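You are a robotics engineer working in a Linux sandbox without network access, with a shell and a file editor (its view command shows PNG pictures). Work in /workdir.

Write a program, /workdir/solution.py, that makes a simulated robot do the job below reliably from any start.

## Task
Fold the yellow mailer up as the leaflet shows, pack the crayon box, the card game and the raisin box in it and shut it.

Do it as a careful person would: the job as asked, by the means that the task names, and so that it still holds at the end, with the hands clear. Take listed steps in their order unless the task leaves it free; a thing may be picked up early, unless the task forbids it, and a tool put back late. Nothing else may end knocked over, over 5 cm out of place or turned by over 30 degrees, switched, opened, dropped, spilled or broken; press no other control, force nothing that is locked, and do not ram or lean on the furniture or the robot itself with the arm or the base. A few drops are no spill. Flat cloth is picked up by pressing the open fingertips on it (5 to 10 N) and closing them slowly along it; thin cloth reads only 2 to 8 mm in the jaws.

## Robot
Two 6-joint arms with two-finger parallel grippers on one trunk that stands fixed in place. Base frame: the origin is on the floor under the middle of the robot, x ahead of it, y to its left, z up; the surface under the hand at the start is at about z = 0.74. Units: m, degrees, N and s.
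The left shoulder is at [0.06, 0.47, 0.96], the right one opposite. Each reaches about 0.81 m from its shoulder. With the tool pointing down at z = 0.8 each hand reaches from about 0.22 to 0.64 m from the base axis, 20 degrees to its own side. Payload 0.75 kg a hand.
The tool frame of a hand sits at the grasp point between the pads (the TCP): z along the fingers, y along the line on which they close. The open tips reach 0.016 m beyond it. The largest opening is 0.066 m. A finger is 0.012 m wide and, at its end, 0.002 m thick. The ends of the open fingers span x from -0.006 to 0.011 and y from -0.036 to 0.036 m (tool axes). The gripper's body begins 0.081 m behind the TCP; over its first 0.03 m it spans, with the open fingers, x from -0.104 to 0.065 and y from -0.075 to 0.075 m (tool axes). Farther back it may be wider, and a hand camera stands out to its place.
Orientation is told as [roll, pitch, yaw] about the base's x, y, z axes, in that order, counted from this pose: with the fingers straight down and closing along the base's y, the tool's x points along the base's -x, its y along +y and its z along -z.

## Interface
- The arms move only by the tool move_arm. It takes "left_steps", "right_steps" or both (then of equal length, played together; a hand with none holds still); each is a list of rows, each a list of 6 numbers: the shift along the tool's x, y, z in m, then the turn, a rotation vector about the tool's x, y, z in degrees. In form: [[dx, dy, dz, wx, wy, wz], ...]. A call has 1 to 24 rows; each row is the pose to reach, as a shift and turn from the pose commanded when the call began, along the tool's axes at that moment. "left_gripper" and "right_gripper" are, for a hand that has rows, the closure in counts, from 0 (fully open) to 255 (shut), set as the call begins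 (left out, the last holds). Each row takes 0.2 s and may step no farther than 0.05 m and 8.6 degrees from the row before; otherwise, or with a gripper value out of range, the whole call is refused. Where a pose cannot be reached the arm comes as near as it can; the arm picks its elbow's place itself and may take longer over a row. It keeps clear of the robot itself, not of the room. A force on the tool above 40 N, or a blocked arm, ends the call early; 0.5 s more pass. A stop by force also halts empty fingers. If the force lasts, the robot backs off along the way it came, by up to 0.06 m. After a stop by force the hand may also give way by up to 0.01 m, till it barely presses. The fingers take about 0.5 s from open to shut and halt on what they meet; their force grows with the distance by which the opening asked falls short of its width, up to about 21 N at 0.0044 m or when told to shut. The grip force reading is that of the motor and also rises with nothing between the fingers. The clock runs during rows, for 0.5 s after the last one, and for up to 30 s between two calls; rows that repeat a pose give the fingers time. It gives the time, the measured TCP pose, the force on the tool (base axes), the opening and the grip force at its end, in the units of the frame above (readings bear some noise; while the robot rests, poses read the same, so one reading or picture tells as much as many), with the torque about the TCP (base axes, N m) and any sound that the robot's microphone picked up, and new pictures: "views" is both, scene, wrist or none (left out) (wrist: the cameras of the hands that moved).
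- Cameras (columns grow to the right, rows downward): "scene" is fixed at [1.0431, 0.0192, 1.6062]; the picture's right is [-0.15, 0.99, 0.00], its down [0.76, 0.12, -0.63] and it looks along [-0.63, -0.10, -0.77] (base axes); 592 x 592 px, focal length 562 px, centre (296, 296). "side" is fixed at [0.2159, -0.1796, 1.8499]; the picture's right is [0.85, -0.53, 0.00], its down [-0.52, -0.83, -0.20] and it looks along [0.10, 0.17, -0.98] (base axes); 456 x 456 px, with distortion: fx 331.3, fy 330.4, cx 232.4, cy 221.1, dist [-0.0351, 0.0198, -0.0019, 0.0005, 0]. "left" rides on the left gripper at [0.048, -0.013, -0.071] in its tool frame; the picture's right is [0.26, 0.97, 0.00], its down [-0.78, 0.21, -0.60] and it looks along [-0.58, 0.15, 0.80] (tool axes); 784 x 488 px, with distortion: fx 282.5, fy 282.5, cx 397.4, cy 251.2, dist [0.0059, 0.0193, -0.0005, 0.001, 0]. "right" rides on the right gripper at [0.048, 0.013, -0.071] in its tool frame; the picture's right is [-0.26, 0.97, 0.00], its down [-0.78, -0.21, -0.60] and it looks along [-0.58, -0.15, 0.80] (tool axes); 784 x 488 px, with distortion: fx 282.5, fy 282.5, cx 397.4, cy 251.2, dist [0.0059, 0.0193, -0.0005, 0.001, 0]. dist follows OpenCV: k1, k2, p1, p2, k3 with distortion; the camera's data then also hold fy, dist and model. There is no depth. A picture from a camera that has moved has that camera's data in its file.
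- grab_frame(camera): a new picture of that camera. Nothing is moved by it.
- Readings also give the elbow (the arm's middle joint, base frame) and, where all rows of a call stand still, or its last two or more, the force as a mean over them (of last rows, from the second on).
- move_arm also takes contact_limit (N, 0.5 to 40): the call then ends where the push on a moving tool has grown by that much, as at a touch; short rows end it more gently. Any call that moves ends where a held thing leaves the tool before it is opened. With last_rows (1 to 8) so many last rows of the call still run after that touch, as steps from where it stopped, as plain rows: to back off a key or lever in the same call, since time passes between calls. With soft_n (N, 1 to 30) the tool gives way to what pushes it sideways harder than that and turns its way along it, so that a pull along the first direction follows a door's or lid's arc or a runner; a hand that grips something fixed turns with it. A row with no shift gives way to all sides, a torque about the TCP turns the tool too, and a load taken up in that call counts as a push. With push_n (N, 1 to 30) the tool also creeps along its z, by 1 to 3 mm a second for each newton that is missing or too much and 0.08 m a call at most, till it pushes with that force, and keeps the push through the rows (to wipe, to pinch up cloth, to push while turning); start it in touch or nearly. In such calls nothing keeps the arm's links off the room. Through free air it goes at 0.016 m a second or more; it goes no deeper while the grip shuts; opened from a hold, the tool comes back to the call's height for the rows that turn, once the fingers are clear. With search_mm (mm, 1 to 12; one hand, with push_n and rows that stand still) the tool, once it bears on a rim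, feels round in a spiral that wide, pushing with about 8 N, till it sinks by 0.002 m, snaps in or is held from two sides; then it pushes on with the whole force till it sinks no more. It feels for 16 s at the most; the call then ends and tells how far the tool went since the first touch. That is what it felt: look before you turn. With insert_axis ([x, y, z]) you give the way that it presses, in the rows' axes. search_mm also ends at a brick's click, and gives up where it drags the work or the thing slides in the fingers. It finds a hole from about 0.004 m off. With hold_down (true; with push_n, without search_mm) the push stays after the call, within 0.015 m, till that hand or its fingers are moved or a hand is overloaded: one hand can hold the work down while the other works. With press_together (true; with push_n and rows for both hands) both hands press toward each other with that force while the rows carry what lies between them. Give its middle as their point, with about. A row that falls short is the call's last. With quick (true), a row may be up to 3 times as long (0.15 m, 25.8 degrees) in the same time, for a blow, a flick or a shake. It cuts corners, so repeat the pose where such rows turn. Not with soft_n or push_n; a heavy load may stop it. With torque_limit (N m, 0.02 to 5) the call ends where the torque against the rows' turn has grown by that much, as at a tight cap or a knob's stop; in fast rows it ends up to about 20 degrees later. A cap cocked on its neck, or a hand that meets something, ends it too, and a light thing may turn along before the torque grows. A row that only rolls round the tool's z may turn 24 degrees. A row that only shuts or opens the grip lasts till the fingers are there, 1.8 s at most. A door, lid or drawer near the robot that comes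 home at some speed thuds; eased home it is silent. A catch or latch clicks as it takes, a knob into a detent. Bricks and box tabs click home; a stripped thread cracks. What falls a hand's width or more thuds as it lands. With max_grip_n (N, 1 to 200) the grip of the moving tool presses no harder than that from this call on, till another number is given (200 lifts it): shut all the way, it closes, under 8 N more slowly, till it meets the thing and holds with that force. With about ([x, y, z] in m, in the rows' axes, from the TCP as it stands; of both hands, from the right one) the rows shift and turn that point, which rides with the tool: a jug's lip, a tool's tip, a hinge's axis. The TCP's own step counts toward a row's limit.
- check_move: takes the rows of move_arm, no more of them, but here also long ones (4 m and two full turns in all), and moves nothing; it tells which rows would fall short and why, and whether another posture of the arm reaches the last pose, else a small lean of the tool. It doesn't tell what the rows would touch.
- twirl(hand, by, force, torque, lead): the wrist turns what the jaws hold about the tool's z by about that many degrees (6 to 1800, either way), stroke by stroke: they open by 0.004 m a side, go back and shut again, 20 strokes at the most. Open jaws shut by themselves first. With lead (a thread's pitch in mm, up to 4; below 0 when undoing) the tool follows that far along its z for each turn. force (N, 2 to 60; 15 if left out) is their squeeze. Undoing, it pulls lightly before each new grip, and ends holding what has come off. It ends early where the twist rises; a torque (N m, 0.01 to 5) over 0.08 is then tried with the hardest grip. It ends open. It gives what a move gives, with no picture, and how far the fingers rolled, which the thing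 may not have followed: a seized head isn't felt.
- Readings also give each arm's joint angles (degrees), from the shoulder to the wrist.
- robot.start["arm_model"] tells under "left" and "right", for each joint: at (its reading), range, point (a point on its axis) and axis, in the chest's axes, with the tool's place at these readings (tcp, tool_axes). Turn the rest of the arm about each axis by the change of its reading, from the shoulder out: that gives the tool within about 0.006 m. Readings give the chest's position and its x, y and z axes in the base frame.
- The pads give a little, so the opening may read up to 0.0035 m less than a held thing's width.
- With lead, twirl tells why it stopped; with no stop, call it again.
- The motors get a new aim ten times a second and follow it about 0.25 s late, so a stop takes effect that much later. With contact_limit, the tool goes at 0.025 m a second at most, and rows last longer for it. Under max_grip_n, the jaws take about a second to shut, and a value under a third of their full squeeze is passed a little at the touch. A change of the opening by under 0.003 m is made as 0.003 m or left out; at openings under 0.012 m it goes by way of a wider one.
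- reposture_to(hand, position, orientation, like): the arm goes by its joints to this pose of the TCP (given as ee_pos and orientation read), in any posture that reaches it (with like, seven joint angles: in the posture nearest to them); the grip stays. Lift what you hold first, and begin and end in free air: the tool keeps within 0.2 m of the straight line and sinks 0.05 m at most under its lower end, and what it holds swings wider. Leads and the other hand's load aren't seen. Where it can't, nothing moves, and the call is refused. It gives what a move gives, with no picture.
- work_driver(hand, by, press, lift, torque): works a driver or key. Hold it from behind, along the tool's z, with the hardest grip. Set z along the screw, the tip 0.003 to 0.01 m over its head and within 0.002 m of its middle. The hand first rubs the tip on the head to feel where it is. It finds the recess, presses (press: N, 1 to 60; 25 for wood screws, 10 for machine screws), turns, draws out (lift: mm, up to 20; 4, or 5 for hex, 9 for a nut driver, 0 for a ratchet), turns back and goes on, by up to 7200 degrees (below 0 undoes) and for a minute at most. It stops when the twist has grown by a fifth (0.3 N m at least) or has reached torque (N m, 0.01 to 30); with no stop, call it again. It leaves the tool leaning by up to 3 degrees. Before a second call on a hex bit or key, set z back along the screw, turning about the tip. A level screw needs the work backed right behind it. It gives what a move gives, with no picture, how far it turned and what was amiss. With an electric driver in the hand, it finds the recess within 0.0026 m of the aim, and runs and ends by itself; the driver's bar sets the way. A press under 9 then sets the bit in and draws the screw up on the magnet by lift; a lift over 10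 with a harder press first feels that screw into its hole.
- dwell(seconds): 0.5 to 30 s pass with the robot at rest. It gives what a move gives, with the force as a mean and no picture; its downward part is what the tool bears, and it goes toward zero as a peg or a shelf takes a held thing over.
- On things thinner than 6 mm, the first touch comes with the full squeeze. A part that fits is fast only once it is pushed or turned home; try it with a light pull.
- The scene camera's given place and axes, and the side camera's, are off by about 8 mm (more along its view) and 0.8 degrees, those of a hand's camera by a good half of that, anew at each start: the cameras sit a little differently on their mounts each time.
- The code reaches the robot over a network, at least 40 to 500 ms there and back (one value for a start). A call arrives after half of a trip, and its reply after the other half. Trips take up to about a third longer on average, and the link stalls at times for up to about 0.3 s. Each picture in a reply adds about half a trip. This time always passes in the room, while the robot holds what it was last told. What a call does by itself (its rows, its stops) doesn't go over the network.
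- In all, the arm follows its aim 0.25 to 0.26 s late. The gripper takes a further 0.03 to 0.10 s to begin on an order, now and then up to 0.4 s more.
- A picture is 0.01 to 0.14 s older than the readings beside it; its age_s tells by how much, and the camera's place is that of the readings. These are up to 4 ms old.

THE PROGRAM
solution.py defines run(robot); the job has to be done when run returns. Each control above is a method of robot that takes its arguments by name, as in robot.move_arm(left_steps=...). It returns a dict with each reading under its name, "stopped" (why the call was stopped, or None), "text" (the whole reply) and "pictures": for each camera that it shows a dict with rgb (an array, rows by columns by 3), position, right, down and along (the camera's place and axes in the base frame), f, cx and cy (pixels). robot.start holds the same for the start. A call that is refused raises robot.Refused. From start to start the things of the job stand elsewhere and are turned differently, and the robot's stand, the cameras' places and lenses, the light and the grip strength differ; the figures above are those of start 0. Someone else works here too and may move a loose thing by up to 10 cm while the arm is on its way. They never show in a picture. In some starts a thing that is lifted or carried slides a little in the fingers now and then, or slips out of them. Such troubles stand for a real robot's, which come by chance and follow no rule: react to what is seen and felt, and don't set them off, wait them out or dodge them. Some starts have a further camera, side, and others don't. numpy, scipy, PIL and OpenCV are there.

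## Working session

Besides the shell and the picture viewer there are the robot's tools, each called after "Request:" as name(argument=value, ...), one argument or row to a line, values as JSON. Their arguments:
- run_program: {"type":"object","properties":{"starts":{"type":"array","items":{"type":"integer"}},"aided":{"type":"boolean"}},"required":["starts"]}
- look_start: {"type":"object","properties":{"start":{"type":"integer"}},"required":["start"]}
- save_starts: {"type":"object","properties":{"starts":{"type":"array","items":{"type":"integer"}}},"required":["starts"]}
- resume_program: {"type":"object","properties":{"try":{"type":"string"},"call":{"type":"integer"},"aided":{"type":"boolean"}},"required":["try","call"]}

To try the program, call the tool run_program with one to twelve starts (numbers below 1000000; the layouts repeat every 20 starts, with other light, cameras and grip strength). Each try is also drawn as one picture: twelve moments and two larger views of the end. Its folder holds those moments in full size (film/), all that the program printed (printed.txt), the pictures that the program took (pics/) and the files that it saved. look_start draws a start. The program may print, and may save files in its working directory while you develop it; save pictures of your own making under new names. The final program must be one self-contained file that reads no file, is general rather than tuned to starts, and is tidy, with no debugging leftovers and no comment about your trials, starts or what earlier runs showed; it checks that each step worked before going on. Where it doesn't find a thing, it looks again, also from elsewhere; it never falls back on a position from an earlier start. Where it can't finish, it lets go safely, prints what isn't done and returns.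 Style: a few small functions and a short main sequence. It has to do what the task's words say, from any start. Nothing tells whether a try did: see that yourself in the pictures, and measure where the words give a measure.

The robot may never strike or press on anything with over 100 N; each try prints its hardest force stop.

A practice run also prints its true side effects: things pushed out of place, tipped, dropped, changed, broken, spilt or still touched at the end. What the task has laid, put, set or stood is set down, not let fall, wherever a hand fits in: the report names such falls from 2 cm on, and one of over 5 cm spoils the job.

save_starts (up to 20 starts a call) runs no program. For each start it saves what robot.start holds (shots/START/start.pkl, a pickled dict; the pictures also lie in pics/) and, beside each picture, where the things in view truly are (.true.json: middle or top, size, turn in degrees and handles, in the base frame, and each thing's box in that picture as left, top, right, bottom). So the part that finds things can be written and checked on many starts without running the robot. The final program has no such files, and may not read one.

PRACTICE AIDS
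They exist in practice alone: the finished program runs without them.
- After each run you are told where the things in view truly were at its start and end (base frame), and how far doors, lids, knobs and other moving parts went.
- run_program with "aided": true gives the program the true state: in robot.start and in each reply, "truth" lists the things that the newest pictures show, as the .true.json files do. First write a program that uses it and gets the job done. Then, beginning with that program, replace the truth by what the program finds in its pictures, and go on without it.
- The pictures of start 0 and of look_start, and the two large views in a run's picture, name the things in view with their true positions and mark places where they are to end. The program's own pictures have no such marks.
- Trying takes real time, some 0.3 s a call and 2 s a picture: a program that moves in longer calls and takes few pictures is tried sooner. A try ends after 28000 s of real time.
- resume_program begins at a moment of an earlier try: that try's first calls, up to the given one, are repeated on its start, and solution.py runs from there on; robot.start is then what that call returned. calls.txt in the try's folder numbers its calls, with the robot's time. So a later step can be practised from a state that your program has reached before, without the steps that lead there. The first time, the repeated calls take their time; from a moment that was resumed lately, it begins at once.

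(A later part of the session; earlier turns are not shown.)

```bash
cd /workdir && ls && wc -l src/*.py solution.py && cat src/mk && cat src/e.py | head -30
```

```text
dev
pics
runs
shots
solution.py
src
start0
v
    32 src/clear.py
    14 src/e.py
     8 src/ed.py
    19 src/lib.py
    65 src/mock.py
    30 src/mocklay.py
   337 src/p1_arm.py
    93 src/p2_model.py
   302 src/p3_vision.py
   209 src/p4_job.py
   293 src/p5_move.py
   430 src/p6_fold.py
    14 src/q.py
    81 src/shim.py
     7 src/t.py
    22 src/t_items.py
    32 src/t_look.py
    17 src/t_mask.py
  1777 solution.py
  3782 total
#!/bin/bash
# mk            -> final program;  mk dbg [exp.py] -> with debugging shim
cd /workdir/src; if [ -z "$1" ]; then cat p?_*.py; else cat p?_*.py clear.py shim.py $2; fi > ../solution.py; python -m py_compile ../solution.py; rm -rf ../__pycache__
RESUME=[('076_0',392),('076_12',475),('076_13',462),('076_5',405)]
def steps(job):
    left,right=job.hands.values(); job.locked={}
    for hand in (right, left):
        square_up(job)
        job.attempt(f'creasing the {hand.name} wall', lambda: crease_top(hand),
                    lambda: hand.angle('top') + hand.angle('inner') >= 50,
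                    hand.folds(outer=15, top=62, inner=10),tries=2)
    for hand in (right, left):
        square_up(job)
        job.attempt(f'locking the {hand.name} wall', lambda: roll_side(hand),
                    lambda: f'{hand.name} top' in job.locked,
                    hand.folds(back=88, outer=50, top=60, inner=50),tries=1)
    pack_all(job); close_up(job)
```

```bash
cd /workdir && cat src/p1_arm.py src/p4_job.py
```

```text
"""Folds the yellow mailer, packs the three cartons in it and shuts it.

Places on the mailer are told in mm in the frame of its base: u to the right, v toward the lid,
z up from the table. Moves are told for the right hand and are mirrored for the left one.
"""
from collections import namedtuple
from contextlib import suppress
from itertools import product

import cv2
import numpy as np
from scipy.ndimage import map_coordinates
from scipy.optimize import least_squares
from scipy.spatial.transform import Rotation

HANDS = ('left', 'right')
SIDE = {'left': 1.0, 'right': -1.0}
OTHER = {'left': 'right', 'right': 'left'}


class Mishap(Exception):
    """A move went wrong; the step can be tried again."""


class Slip(Mishap):
    """What the fingers held has left them."""


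class Failure(Exception):
    """The job cannot go on."""


# ---------------------------------------------------------------- geometry

DOWN = np.diag([-1.0, 1.0, -1.0])
ACROSS = np.array([[0, 1, 0], [1, 0, 0], [0, 0, -1.0]])


def unit(angle):
    return np.array([np.cos(np.radians(angle)), np.sin(np.radians(angle))])


def wrap(angle, period=360):
    return (angle + period / 2) % period - period / 2


def rot(axis, angle):
    c, s = unit(angle)
    return np.array({'x': [[1, 0, 0], [0, c, -s], [0, s, c]],
                     'y': [[c, 0, s], [0, 1, 0], [-s, 0, c]],
                     'z': [[c, -s, 0], [s, c, 0], [0, 0, 1]]}[axis])


def to_rotvec(R):
    return Rotation.from_matrix(R).as_rotvec(degrees=True)


def from_rotvec(w):
    return Rotation.from_rotvec(w, degrees=True).as_matrix()


def pose(p, R=np.eye(3)):
    T = np.eye(4)
    T[:3, :3], T[:3, 3] = R, p
    return T


def inv(T):
    return pose(-T[:3, :3].T @ T[:3, 3], T[:3, :3].T)


def apply(T, points):
    return np.asarray(points, float) @ T[:3, :3].T + T[:3, 3]


def raised(T, dz):
    return pose([0, 0, dz]) @ T


def between(A, B, t):
    D = inv(A) @ B
    return A @ pose(t * D[:3, 3], from_rotvec(t * to_rotvec(D[:3, :3])))


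def steps_needed(A, B, step, turn):
    D = inv(A) @ B
    size = max(np.linalg.norm(D[:3, 3]) / step, np.linalg.norm(to_rotvec(D[:3, :3])) / turn)
    return max(1, int(np.ceil(size - 1e-6)))


def aim(heading, lean, roll):
    """A tool leaning so that its tip leads toward heading; at roll 0 its camera is underneath."""
    return rot('z', heading) @ rot('y', -lean) @ DOWN @ rot('z', roll)


# ---------------------------------------------------------------- the arms

FINGERTIP = np.array([0.004, 0, 0.016])
WRIST_TO_TCP = 0.1997
TOOL = np.array([[0, 0, 1.0], [0, 1, 0], [-1, 0, 0]])
LIMITS = np.array([[-175, -104, 2, -175, -105, -175], [175, 70, 178, 175, 126, 175]])
PLAY = np.array([0.12, 0.83, 0.45, 0.33, 0.28, 0.35])  # degrees lost to friction
SAG = np.array([0, 0.24, -0.22, 1.3, 0.6, 9.0])  # degrees per N m of the arm's weight
STIFFNESS = np.array([50, 265, 227, 10, 37, 10.0])  # N m per radian


def shoulder(hand):
    return np.array([0.06, 0.47 * SIDE[hand], 0.96])


def chain(hand, q):
    """The tool's pose at these joint angles, a point on each joint's axis, and the axes."""
    waist = rot('z', q[0])
    upper = waist @ rot('y', q[1])
    fore = upper @ rot('y', q[2] - 90)
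    rolled = fore @ rot('x', q[3])
    bent = rolled @ rot('y', q[4])
    base = shoulder(hand)
    elbow = base + upper @ [0.06, 0, 0.3]
    wrist = elbow + fore @ [0.3, 0, 0]
    tool = pose(wrist + bent[:, 0] * WRIST_TO_TCP, bent @ rot('x', q[5]) @ TOOL)
    axes = [waist[:, 2], waist[:, 1], waist[:, 1], fore[:, 0], rolled[:, 1], bent[:, 0]]
    return tool, np.array([base, base, elbow, wrist, wrist, wrist]), np.array(axes)


def fk(hand, q):
    return chain(hand, q)[0]


def ik(hand, T, near=None):
    """Joint angles for a tool pose, with the wrist posture nearest to near; None if too far."""
    d = T[:3, 3] - T[:3, 2] * WRIST_TO_TCP - shoulder(hand)
    far, upper, fore = np.linalg.norm(d), np.hypot(0.06, 0.3), 0.3
    if far > upper + fore - 1e-4:
        return None
    lift = np.arccos(d[2] / far) - np.arccos((upper**2 + far**2 - fore**2) / (2 * upper * far))
    bend = np.arccos((far**2 - upper**2 - fore**2) / (2 * upper * fore))
    crook = np.arctan2(0.06, 0.3)
    arm = np.degrees([np.arctan2(d[1], d[0]), lift - crook, bend + crook])
    M = (rot('z', arm[0]) @ rot('y', arm[1] + arm[2] - 90)).T @ T[:3, :3] @ TOOL.T
    wrist = np.degrees([np.arctan2(M[1, 0], -M[2, 0]), np.arccos(np.clip(M[0, 0], -1, 1)),
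                        np.arctan2(M[0, 1], M[0, 2])])
    if near is not None:
        changes = [wrap(w - near[3:]) for w in (wrist, wrist * [1, -1, 1] + [180, 0, 180])]
        wrist = near[3:] + min(changes, key=lambda change: np.abs(change).sum())
    return np.r_[arm, wrist]


def within_limits(q, margin):
    return q is not None and np.all((q > LIMITS[0] + margin) & (q < LIMITS[1] - margin))


def deflection(hand, q, force):
    """How far the joints sag under the arm's weight, and how far they give to push with force."""
    tool, points, axes = chain(hand, q)
    body = points[3] + tool[:3, 2] * 0.08
    weights = [(points[1:3].mean(0), 7.8, 2), (points[2:4].mean(0), 5.9, 4), (body, 8.8, 6),
               (body - tool[:3, 0] * 0.06, 1.5, 6)]

    def torque(at, load):
        return (np.cross(at - points, load) * axes).sum(1)

    sag = SAG * sum(torque(at, [0, 0, -w]) * (np.arange(6) < joints) for at, w, joints in weights)
    return sag, np.degrees(torque(apply(tool, [0, 0, 0.016]), force) / STIFFNESS)


class Arm:
    """What is known of one soft arm: its command, and how its joints miss what they are told."""

    def __init__(self, hand):
        self.hand = hand
        self.command = self.target = None
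        self.offset = np.zeros(6)  # true minus read joint angles
        self.bias = np.array([0, -0.75, 1.3, -0.3 * SIDE[hand], -0.1, 0.3 * SIDE[hand]])
        self.direction = np.zeros(6)
        self.push = np.zeros(3)

    def true_pose(self, q):
        return fk(self.hand, q + self.offset)

    def solve(self, T, near=None):
        q = ik(self.hand, T, None if near is None else near + self.offset)
        if q is None or not within_limits(q - self.offset, 2):
            raise Mishap(f'the {self.hand} hand cannot reach its place')
        return q - self.offset

    def leg(self, q, T, count, by_joints):
        """Joint angles on the way from q to the pose T."""
        parts, start, path = np.arange(1, count + 1) / count, self.true_pose(q), [q]
        if by_joints:
            return list(q + (self.solve(T) - q) * parts[:, None])
        for t in parts:
            path.append(self.solve(between(start, T, t), path[-1]))
        if np.abs(np.diff(path, axis=0)).max() > 60:
            raise Mishap(f'the {self.hand} wrist would flip over')
        return path[1:]

    def commands(self, path, push):
        """The commands that make the arm follow a path and push with this force."""
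        direction, out = self.direction, []
        for i, (before, q) in enumerate(zip(path, path[1:])):
            sag, give = deflection(self.hand, q, push if i else (push + self.push) / 2)
            drive = q - before + np.where(np.abs(q - before) < 0.02, give, 0)
            direction = np.clip(direction + drive / 0.08, -1, 1)
            out.append(fk(self.hand, q - self.bias - sag + PLAY * direction + give))
        self.direction, self.push, self.target = direction, push, path[-1]
        return out


class Arms:
    """Moves both arms to true poses."""

    def __init__(self, robot):
        self.robot, self.reading, self.clicks = robot, dict(robot.start), 0
        self.arm, self.unsure = {hand: Arm(hand) for hand in HANDS}, set()
        self.forget_commands()

    def call(self, name, **arguments):
        try:
            reply = getattr(self.robot, name)(**arguments)
        except self.robot.Refused as refusal:
            self.forget_commands()
            raise Mishap(f'{name} was refused: {refusal}') from refusal
        self.reading.update(reply)
        self.clicks += str(reply.get('heard')).count('click')
        return reply

    def wait(self, seconds):
        if seconds:
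            self.call('dwell', seconds=seconds)

    def read_pose(self, hand):
        turn = Rotation.from_euler('xyz', self.reading[f'{hand}_orientation'], degrees=True)
        return pose(self.reading[f'{hand}_ee_pos'], turn.as_matrix() @ DOWN)

    def joints(self, hand):
        s = -SIDE[hand]
        coarse = np.delete(self.reading[f'{hand}_joint angles'], 2) * [s, 1, 1, s, 1, s]
        fine = ik(hand, self.read_pose(hand), coarse)
        return coarse if fine is None or np.abs(fine - coarse).max() > 1.5 else fine

    def at(self, hand):
        return self.arm[hand].true_pose(self.joints(hand))

    def goal(self, hand):
        return self.arm[hand].true_pose(self.arm[hand].target)

    def opening(self, hand):
        return self.reading[f'{hand}_width'] * 1e3

    def forget_commands(self, hands=HANDS):
        """After a stop the robot's commands are only about known."""
        self.unsure.update(hands)
        for hand in hands:
            arm = self.arm[hand]
            arm.command = arm.commands([self.joints(hand)] * 3, np.zeros(3))[-1]

    def renew_command(self, hand):
        """In free air, gives an arm an absolute command, so that it is known exactly again."""
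        T = self.arm[hand].command
        angles = Rotation.from_matrix(T[:3, :3] @ DOWN).as_euler('xyz', degrees=True)
        self.call('reposture_to', hand=hand, position=T[:3, 3].tolist(),
                  orientation=angles.tolist(), like=list(self.reading[f'{hand}_joint angles']))
        self.unsure.discard(hand)

    def plan(self, ways, step, turn, by_joints):
        """Joint paths of equal length through each hand's poses."""
        ways = {hand: way if isinstance(way, list) else [way] for hand, way in ways.items()}
        paths = {hand: [self.arm[hand].target] for hand in ways}
        for i in range(max(map(len, ways.values()))):
            legs = [(self.arm[hand], paths[hand], way[min(i, len(way) - 1)])
                    for hand, way in ways.items()]
            counts = [steps_needed(arm.true_pose(path[-1]), T, step, turn) for arm, path, T in legs]
            if by_joints:
                counts += [int(np.abs(arm.solve(T) - path[-1]).max() / turn) + 1
                           for arm, path, T in legs]
            for arm, path, T in legs:
                path += arm.leg(path[-1], T, max(counts), by_joints)
        return paths

    def play(self, commands, grip, views, options):
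        """Sends commanded poses as rows, in as many calls as that takes."""
        rows = [{hand: self.arm[hand].command for hand in commands}]
        for poses in zip(*commands.values()):
            last, to = rows[-1], dict(zip(commands, poses))
            count = max(steps_needed(last[hand], to[hand], 0.049, 8.5) for hand in to)
            rows += [{hand: between(last[hand], to[hand], (i + 1) / count) for hand in to}
                     for i in range(count)]
        for first in range(1, len(rows), 24):
            arguments = dict(options)
            for hand in commands:
                shifts = [inv(rows[first - 1][hand]) @ row[hand] for row in rows[first:first + 24]]
                arguments[f'{hand}_steps'] = [np.r_[D[:3, 3], to_rotvec(D[:3, :3])].tolist()
                                              for D in shifts]
                self.arm[hand].command = rows[first + len(shifts) - 1][hand]
                if first == 1 and hand in grip:
                    arguments[f'{hand}_gripper'] = max(0, round(255 * (1 - grip[hand] / 66)))
            if views and first + 24 >= len(rows):
                arguments['views'] = views
            reply = self.call('move_arm', **arguments)
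            why = reply['stopped'] or ''
            if 'left the tool' in why:
                self.forget_commands([hand for hand in commands if f'{OTHER[hand]} hand' not in why])
                raise Slip(why)
            if why or 'short' in reply['text']:
                self.forget_commands()
                raise Mishap(why or 'a move fell short')
        return reply

    def move(self, ways, grip=None, push=None, step=30, turn=5.5, rest=1, by_joints=False,
             free=False, views=None, **options):
        """Takes hands through poses, step mm and turn degrees a row, and stays for rest rows.

        grip is the opening in mm and push the force on the work. Moves through free air
        teach the arms' bias.
        """
        paths = self.plan(ways, step / 1e3, turn, by_joints)
        commands = {hand: self.arm[hand].commands(path + path[-1:] * rest,
                                                  np.array((push or {}).get(hand, (0, 0, 0.0))))
                    for hand, path in paths.items()}
        reply = self.play(commands, grip or {}, views, options)
        for hand in paths if free else ():
            arm = self.arm[hand]
            miss = np.clip(self.joints(hand) - arm.target, -1, 1)
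            arm.bias = arm.bias + 0.6 * miss * (np.abs(arm.direction) > 0.99)
        return reply

    def fly(self, ways, **options):
        for hand in sorted(self.unsure & set(ways)):
            with suppress(Mishap):
                self.renew_command(hand)
        return self.move(ways, by_joints=True, free=True, step=45, turn=8, **options)

    def jaws(self, hand, opening, rest=2, **options):
        self.play({hand: [self.arm[hand].command] * (1 + rest)}, {hand: opening}, None, options)


# ---------------------------------------------------------------- the robot at the table

# Posts to look from: x, y, z, heading, lean and roll.
LOOKOUT = (0.28, -0.24, 1.0, 90, 40, -15)
SURVEY = [LOOKOUT, (0.42, -0.14, 0.84, 110, 40, 0), (0.30, -0.14, 0.84, 30, 10, -100),
          (0.42, -0.17, 0.85, 120, 45, 90), (0.30, -0.15, 0.84, 85, 30, 90),
          (0.29, -0.15, 0.87, 10, 20, -20), (0.36, -0.14, 0.84, 60, 5, 130),
          (0.33, -0.2, 0.92, 80, 25, 75), LOOKOUT]
SEARCH = [(0.38, -0.38, 1.0, 0, 0, 0), (0.40, -0.24, 1.0, 0, 0, 0), (0.36, -0.30, 1.0, 90, 0, 180),
          (0.48, -0.42, 0.95, 0, 15, 0)]


class Hand:
    """One hand at work on the mailer."""

    def __init__(self, job, name):
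        self.job, self.arms, self.name = job, job.arms, name
        self.mirror = np.array([-SIDE[name], 1, 1])
        self.bearing = 0

    @property
    def other(self):
        return self.job.hands[OTHER[self.name]]

    def at(self):
        return self.arms.at(self.name)

    def goal(self):
        return self.arms.goal(self.name)

    def opening(self):
        return self.arms.opening(self.name)

    def folds(self, **angles):
        return {crease_of(self.name, crease): angle for crease, angle in angles.items()}

    def angle(self, crease):
        return self.job.box[crease_of(self.name, crease)]

    def panel(self, on='base', **angles):
        frames = panel_frames({**self.job.box, **self.folds(**angles)})[0]
        return frames[crease_of(self.name, on)] @ pose([0, 0, -HALF_CARD])

    def local(self, point):
        return apply(inv(self.panel()), point) * self.mirror * 1e3

    def spot(self, p, on, **angles):
        """Where a point of the flat blank comes to when its panel is folded."""
        return self.local(apply(self.panel(on, **angles), self.mirror * p / 1e3))

    def tip(self, p, lean=0, tilt=0, turn=0, finger=0, head=0, on='base', **angles):
        """The pose with a fingertip at p on a panel; lean is to the side and tilt to the front."""
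        m = self.mirror[0]
        R = rot('z', head) @ rot('x', tilt) @ rot('y', lean) @ rot('z', turn) @ ACROSS
        T = pose(self.mirror * p / 1e3, np.diag(self.mirror) @ R @ np.diag([1, m, 1]))
        return self.panel(on, **angles) @ T @ pose(-FINGERTIP - [0, m * finger / 1e3, 0])

    def hold_on(self, on):
        """Gives the pose that the hand comes to if it follows the panel which it has pinched."""
        grip = inv(self.panel(on)) @ self.at()
        return lambda **angles: self.panel(on, **angles) @ grip

    def post(self, x, y, z, heading, lean, roll):
        m = self.mirror[0]
        return pose([x, m * y, z], aim(m * heading, lean, m * roll))

    def move(self, way, push=(0, 0, 0), grip=None, **options):
        """Moves with this push, which the other hand answers if it holds the mailer."""
        force = self.panel()[:3, :3] @ (self.mirror * push)
        ways, pushes, other = {self.name: way}, {self.name: force}, self.other
        if other.bearing and not options.get('free'):
            ways[other.name], pushes[other.name] = other.goal(), (*-force[:2], -other.bearing)
        return self.arms.move(ways, None if grip is None else {self.name: grip}, pushes, **options)

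    def press_on(self, way, *push_and_grip, **options):
        """A move in which the card may come between the fingers and leave them again."""
        for _ in range(3):
            with suppress(Slip):
                return self.move(way, *push_and_grip, **options)

    def fly(self, way, grip=None, **options):
        return self.arms.fly({self.name: way}, grip=None if grip is None else {self.name: grip},
                             **options)

    def jaws(self, opening, **options):
        self.arms.jaws(self.name, opening, **options)

    def gate(self, T):
        """A pose beside the mailer from which T is reached straight, where the wrist can turn."""
        (x, y, z), side = T[:3, 3], SIDE[self.name]
        out = max(0, min(0.19 + side * self.job.box['y'], 0.22) - side * y)
        back = np.clip(x - 0.25, 0, 0.8 * out)
        return pose([-back, side * out, max(0, TABLE + 0.125 - z)]) @ T

    def approach(self, T, grip):
        self.fly(self.gate(T), grip, max_grip_n=200)
        self.move(T, free=True)

    def pinch(self, what):
        self.jaws(0)
        if not 0.8 < self.opening() < 4.5:
            raise Mishap(f'the fingers missed {what}')

    def release(self):
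        self.bearing = 0
        self.jaws(30)
        self.move(self.at() @ pose([0, 0, -0.05]))

    def bear(self, force):
        self.move(self.at(), (0, 0, -force))
        self.bearing = force

    def withdraw(self):
        """Lets go and draws the hand out of the mailer's way."""
        self.bearing, T = 0, self.at()
        rise = max(0, TABLE + 0.125 - T[2, 3])
        out = T @ pose([0, 0, -rise / 2])
        up = raised(out, rise + T[2, 3] - out[2, 3])
        if np.allclose(self.gate(up), T, atol=0.005) or T[2, 3] > TABLE + 0.22:
            return
        if 0.8 < self.opening() < 12:
            self.move(T, grip=self.opening() + 15, rest=2)
        self.move([T, out, up, self.gate(up)], step=20)


class Job:
    """The robot, and what it knows of the things on the table."""

    def __init__(self, robot):
        self.arms = Arms(robot)
        self.hands = {name: Hand(self, name) for name in HANDS}
        self.fixed = [camera for camera in robot.start['pictures'] if camera not in HANDS]
        self.errors = {camera: np.zeros(12 if camera in HANDS else 6)
                       for camera in (*HANDS, *self.fixed)}
        self.box, self.leaflet, self.views = None, None, []
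        self.site = np.array([0.30, 0, -90])  # where the blank is worked on: x, y and yaw
        self.cartons, self.packed, self.locked = {}, {}, {}

    @property
    def floor(self):
        return self.box['z'] - HALF_CARD

    @property
    def place(self):
        return np.array([self.box['x'], self.box['y'], self.box['yaw']])

    @place.setter
    def place(self, place):
        self.box.update(zip(('x', 'y', 'yaw'), place))

    def views_in(self, reply):
        return [View(camera, picture, self.arms.joints(camera) if camera in HANDS else None,
                     self.errors) for camera, picture in reply['pictures'].items()]

    def views_from(self, post):
        ways = {name: hand.post(*post) for name, hand in self.hands.items() if not hand.bearing}
        return self.views_in(self.arms.fly(ways, views='wrist'))

    def fixed_views(self):
        return [view for camera in self.fixed
                for view in self.views_in(self.arms.call('grab_frame', camera=camera))]

    def survey(self):
        """Learns the errors of the arms and cameras by looking at the flat blank from all sides."""
        for _ in range(3):
            views = [view for post in SURVEY for view in self.views_from(post)]
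            first, last = find_blank(views[:2]), find_blank(views[-2:])
            if not (first and last) or np.hypot(first['x'] - last['x'], first['y'] - last['y']) < 0.012:
                break
        self.views = views + self.fixed_views()
        box = find_blank(self.views)
        if box is None:
            raise Failure('the mailer is nowhere to be seen')
        self.box = fit_outline(self.views, box, dict(x=20, y=20, z=2, yaw=5), self.errors,
                               list(self.errors), (30, 20, 12, 8, 5, 3, 3))
        for hand, arm in self.arms.arm.items():
            arm.offset = self.errors[hand][6:]
        self.leaflet = find_leaflet(self.views)

    def look(self, expected=()):
        """Finds the mailer again and measures the creases that are expected to have changed."""
        self.views = self.views_from(LOOKOUT) + self.fixed_views()
        loose = [crease for crease in CREASES if crease not in self.locked]
        box = match_silhouette(self.views, {**self.box, **self.locked},
                               {crease: expected[crease] for crease in expected if crease in loose})
        spread = {crease: 10 if crease in expected else 3 for crease in loose
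                  if crease in expected or abs(box[crease]) > 5}
        self.box = fit_outline(self.views, box, dict(spread, x=10, y=10, yaw=4), self.errors)

    def withdraw(self):
        for hand in sorted(self.hands.values(), key=lambda hand: hand.bearing) * 2:
            with suppress(Mishap):
                hand.withdraw()

    def attempt(self, what, action, done, expected=(), tries=4):
        """Does a step, looks at the outcome and repeats the step until it has worked."""
        for _ in range(tries):
            if done():
                return
            try:
                action()
            except Mishap as mishap:
                print(f'{what}: {mishap}')
            self.withdraw()
            self.look(expected)
        if not done():
            raise Failure(f'{what} did not work')
```

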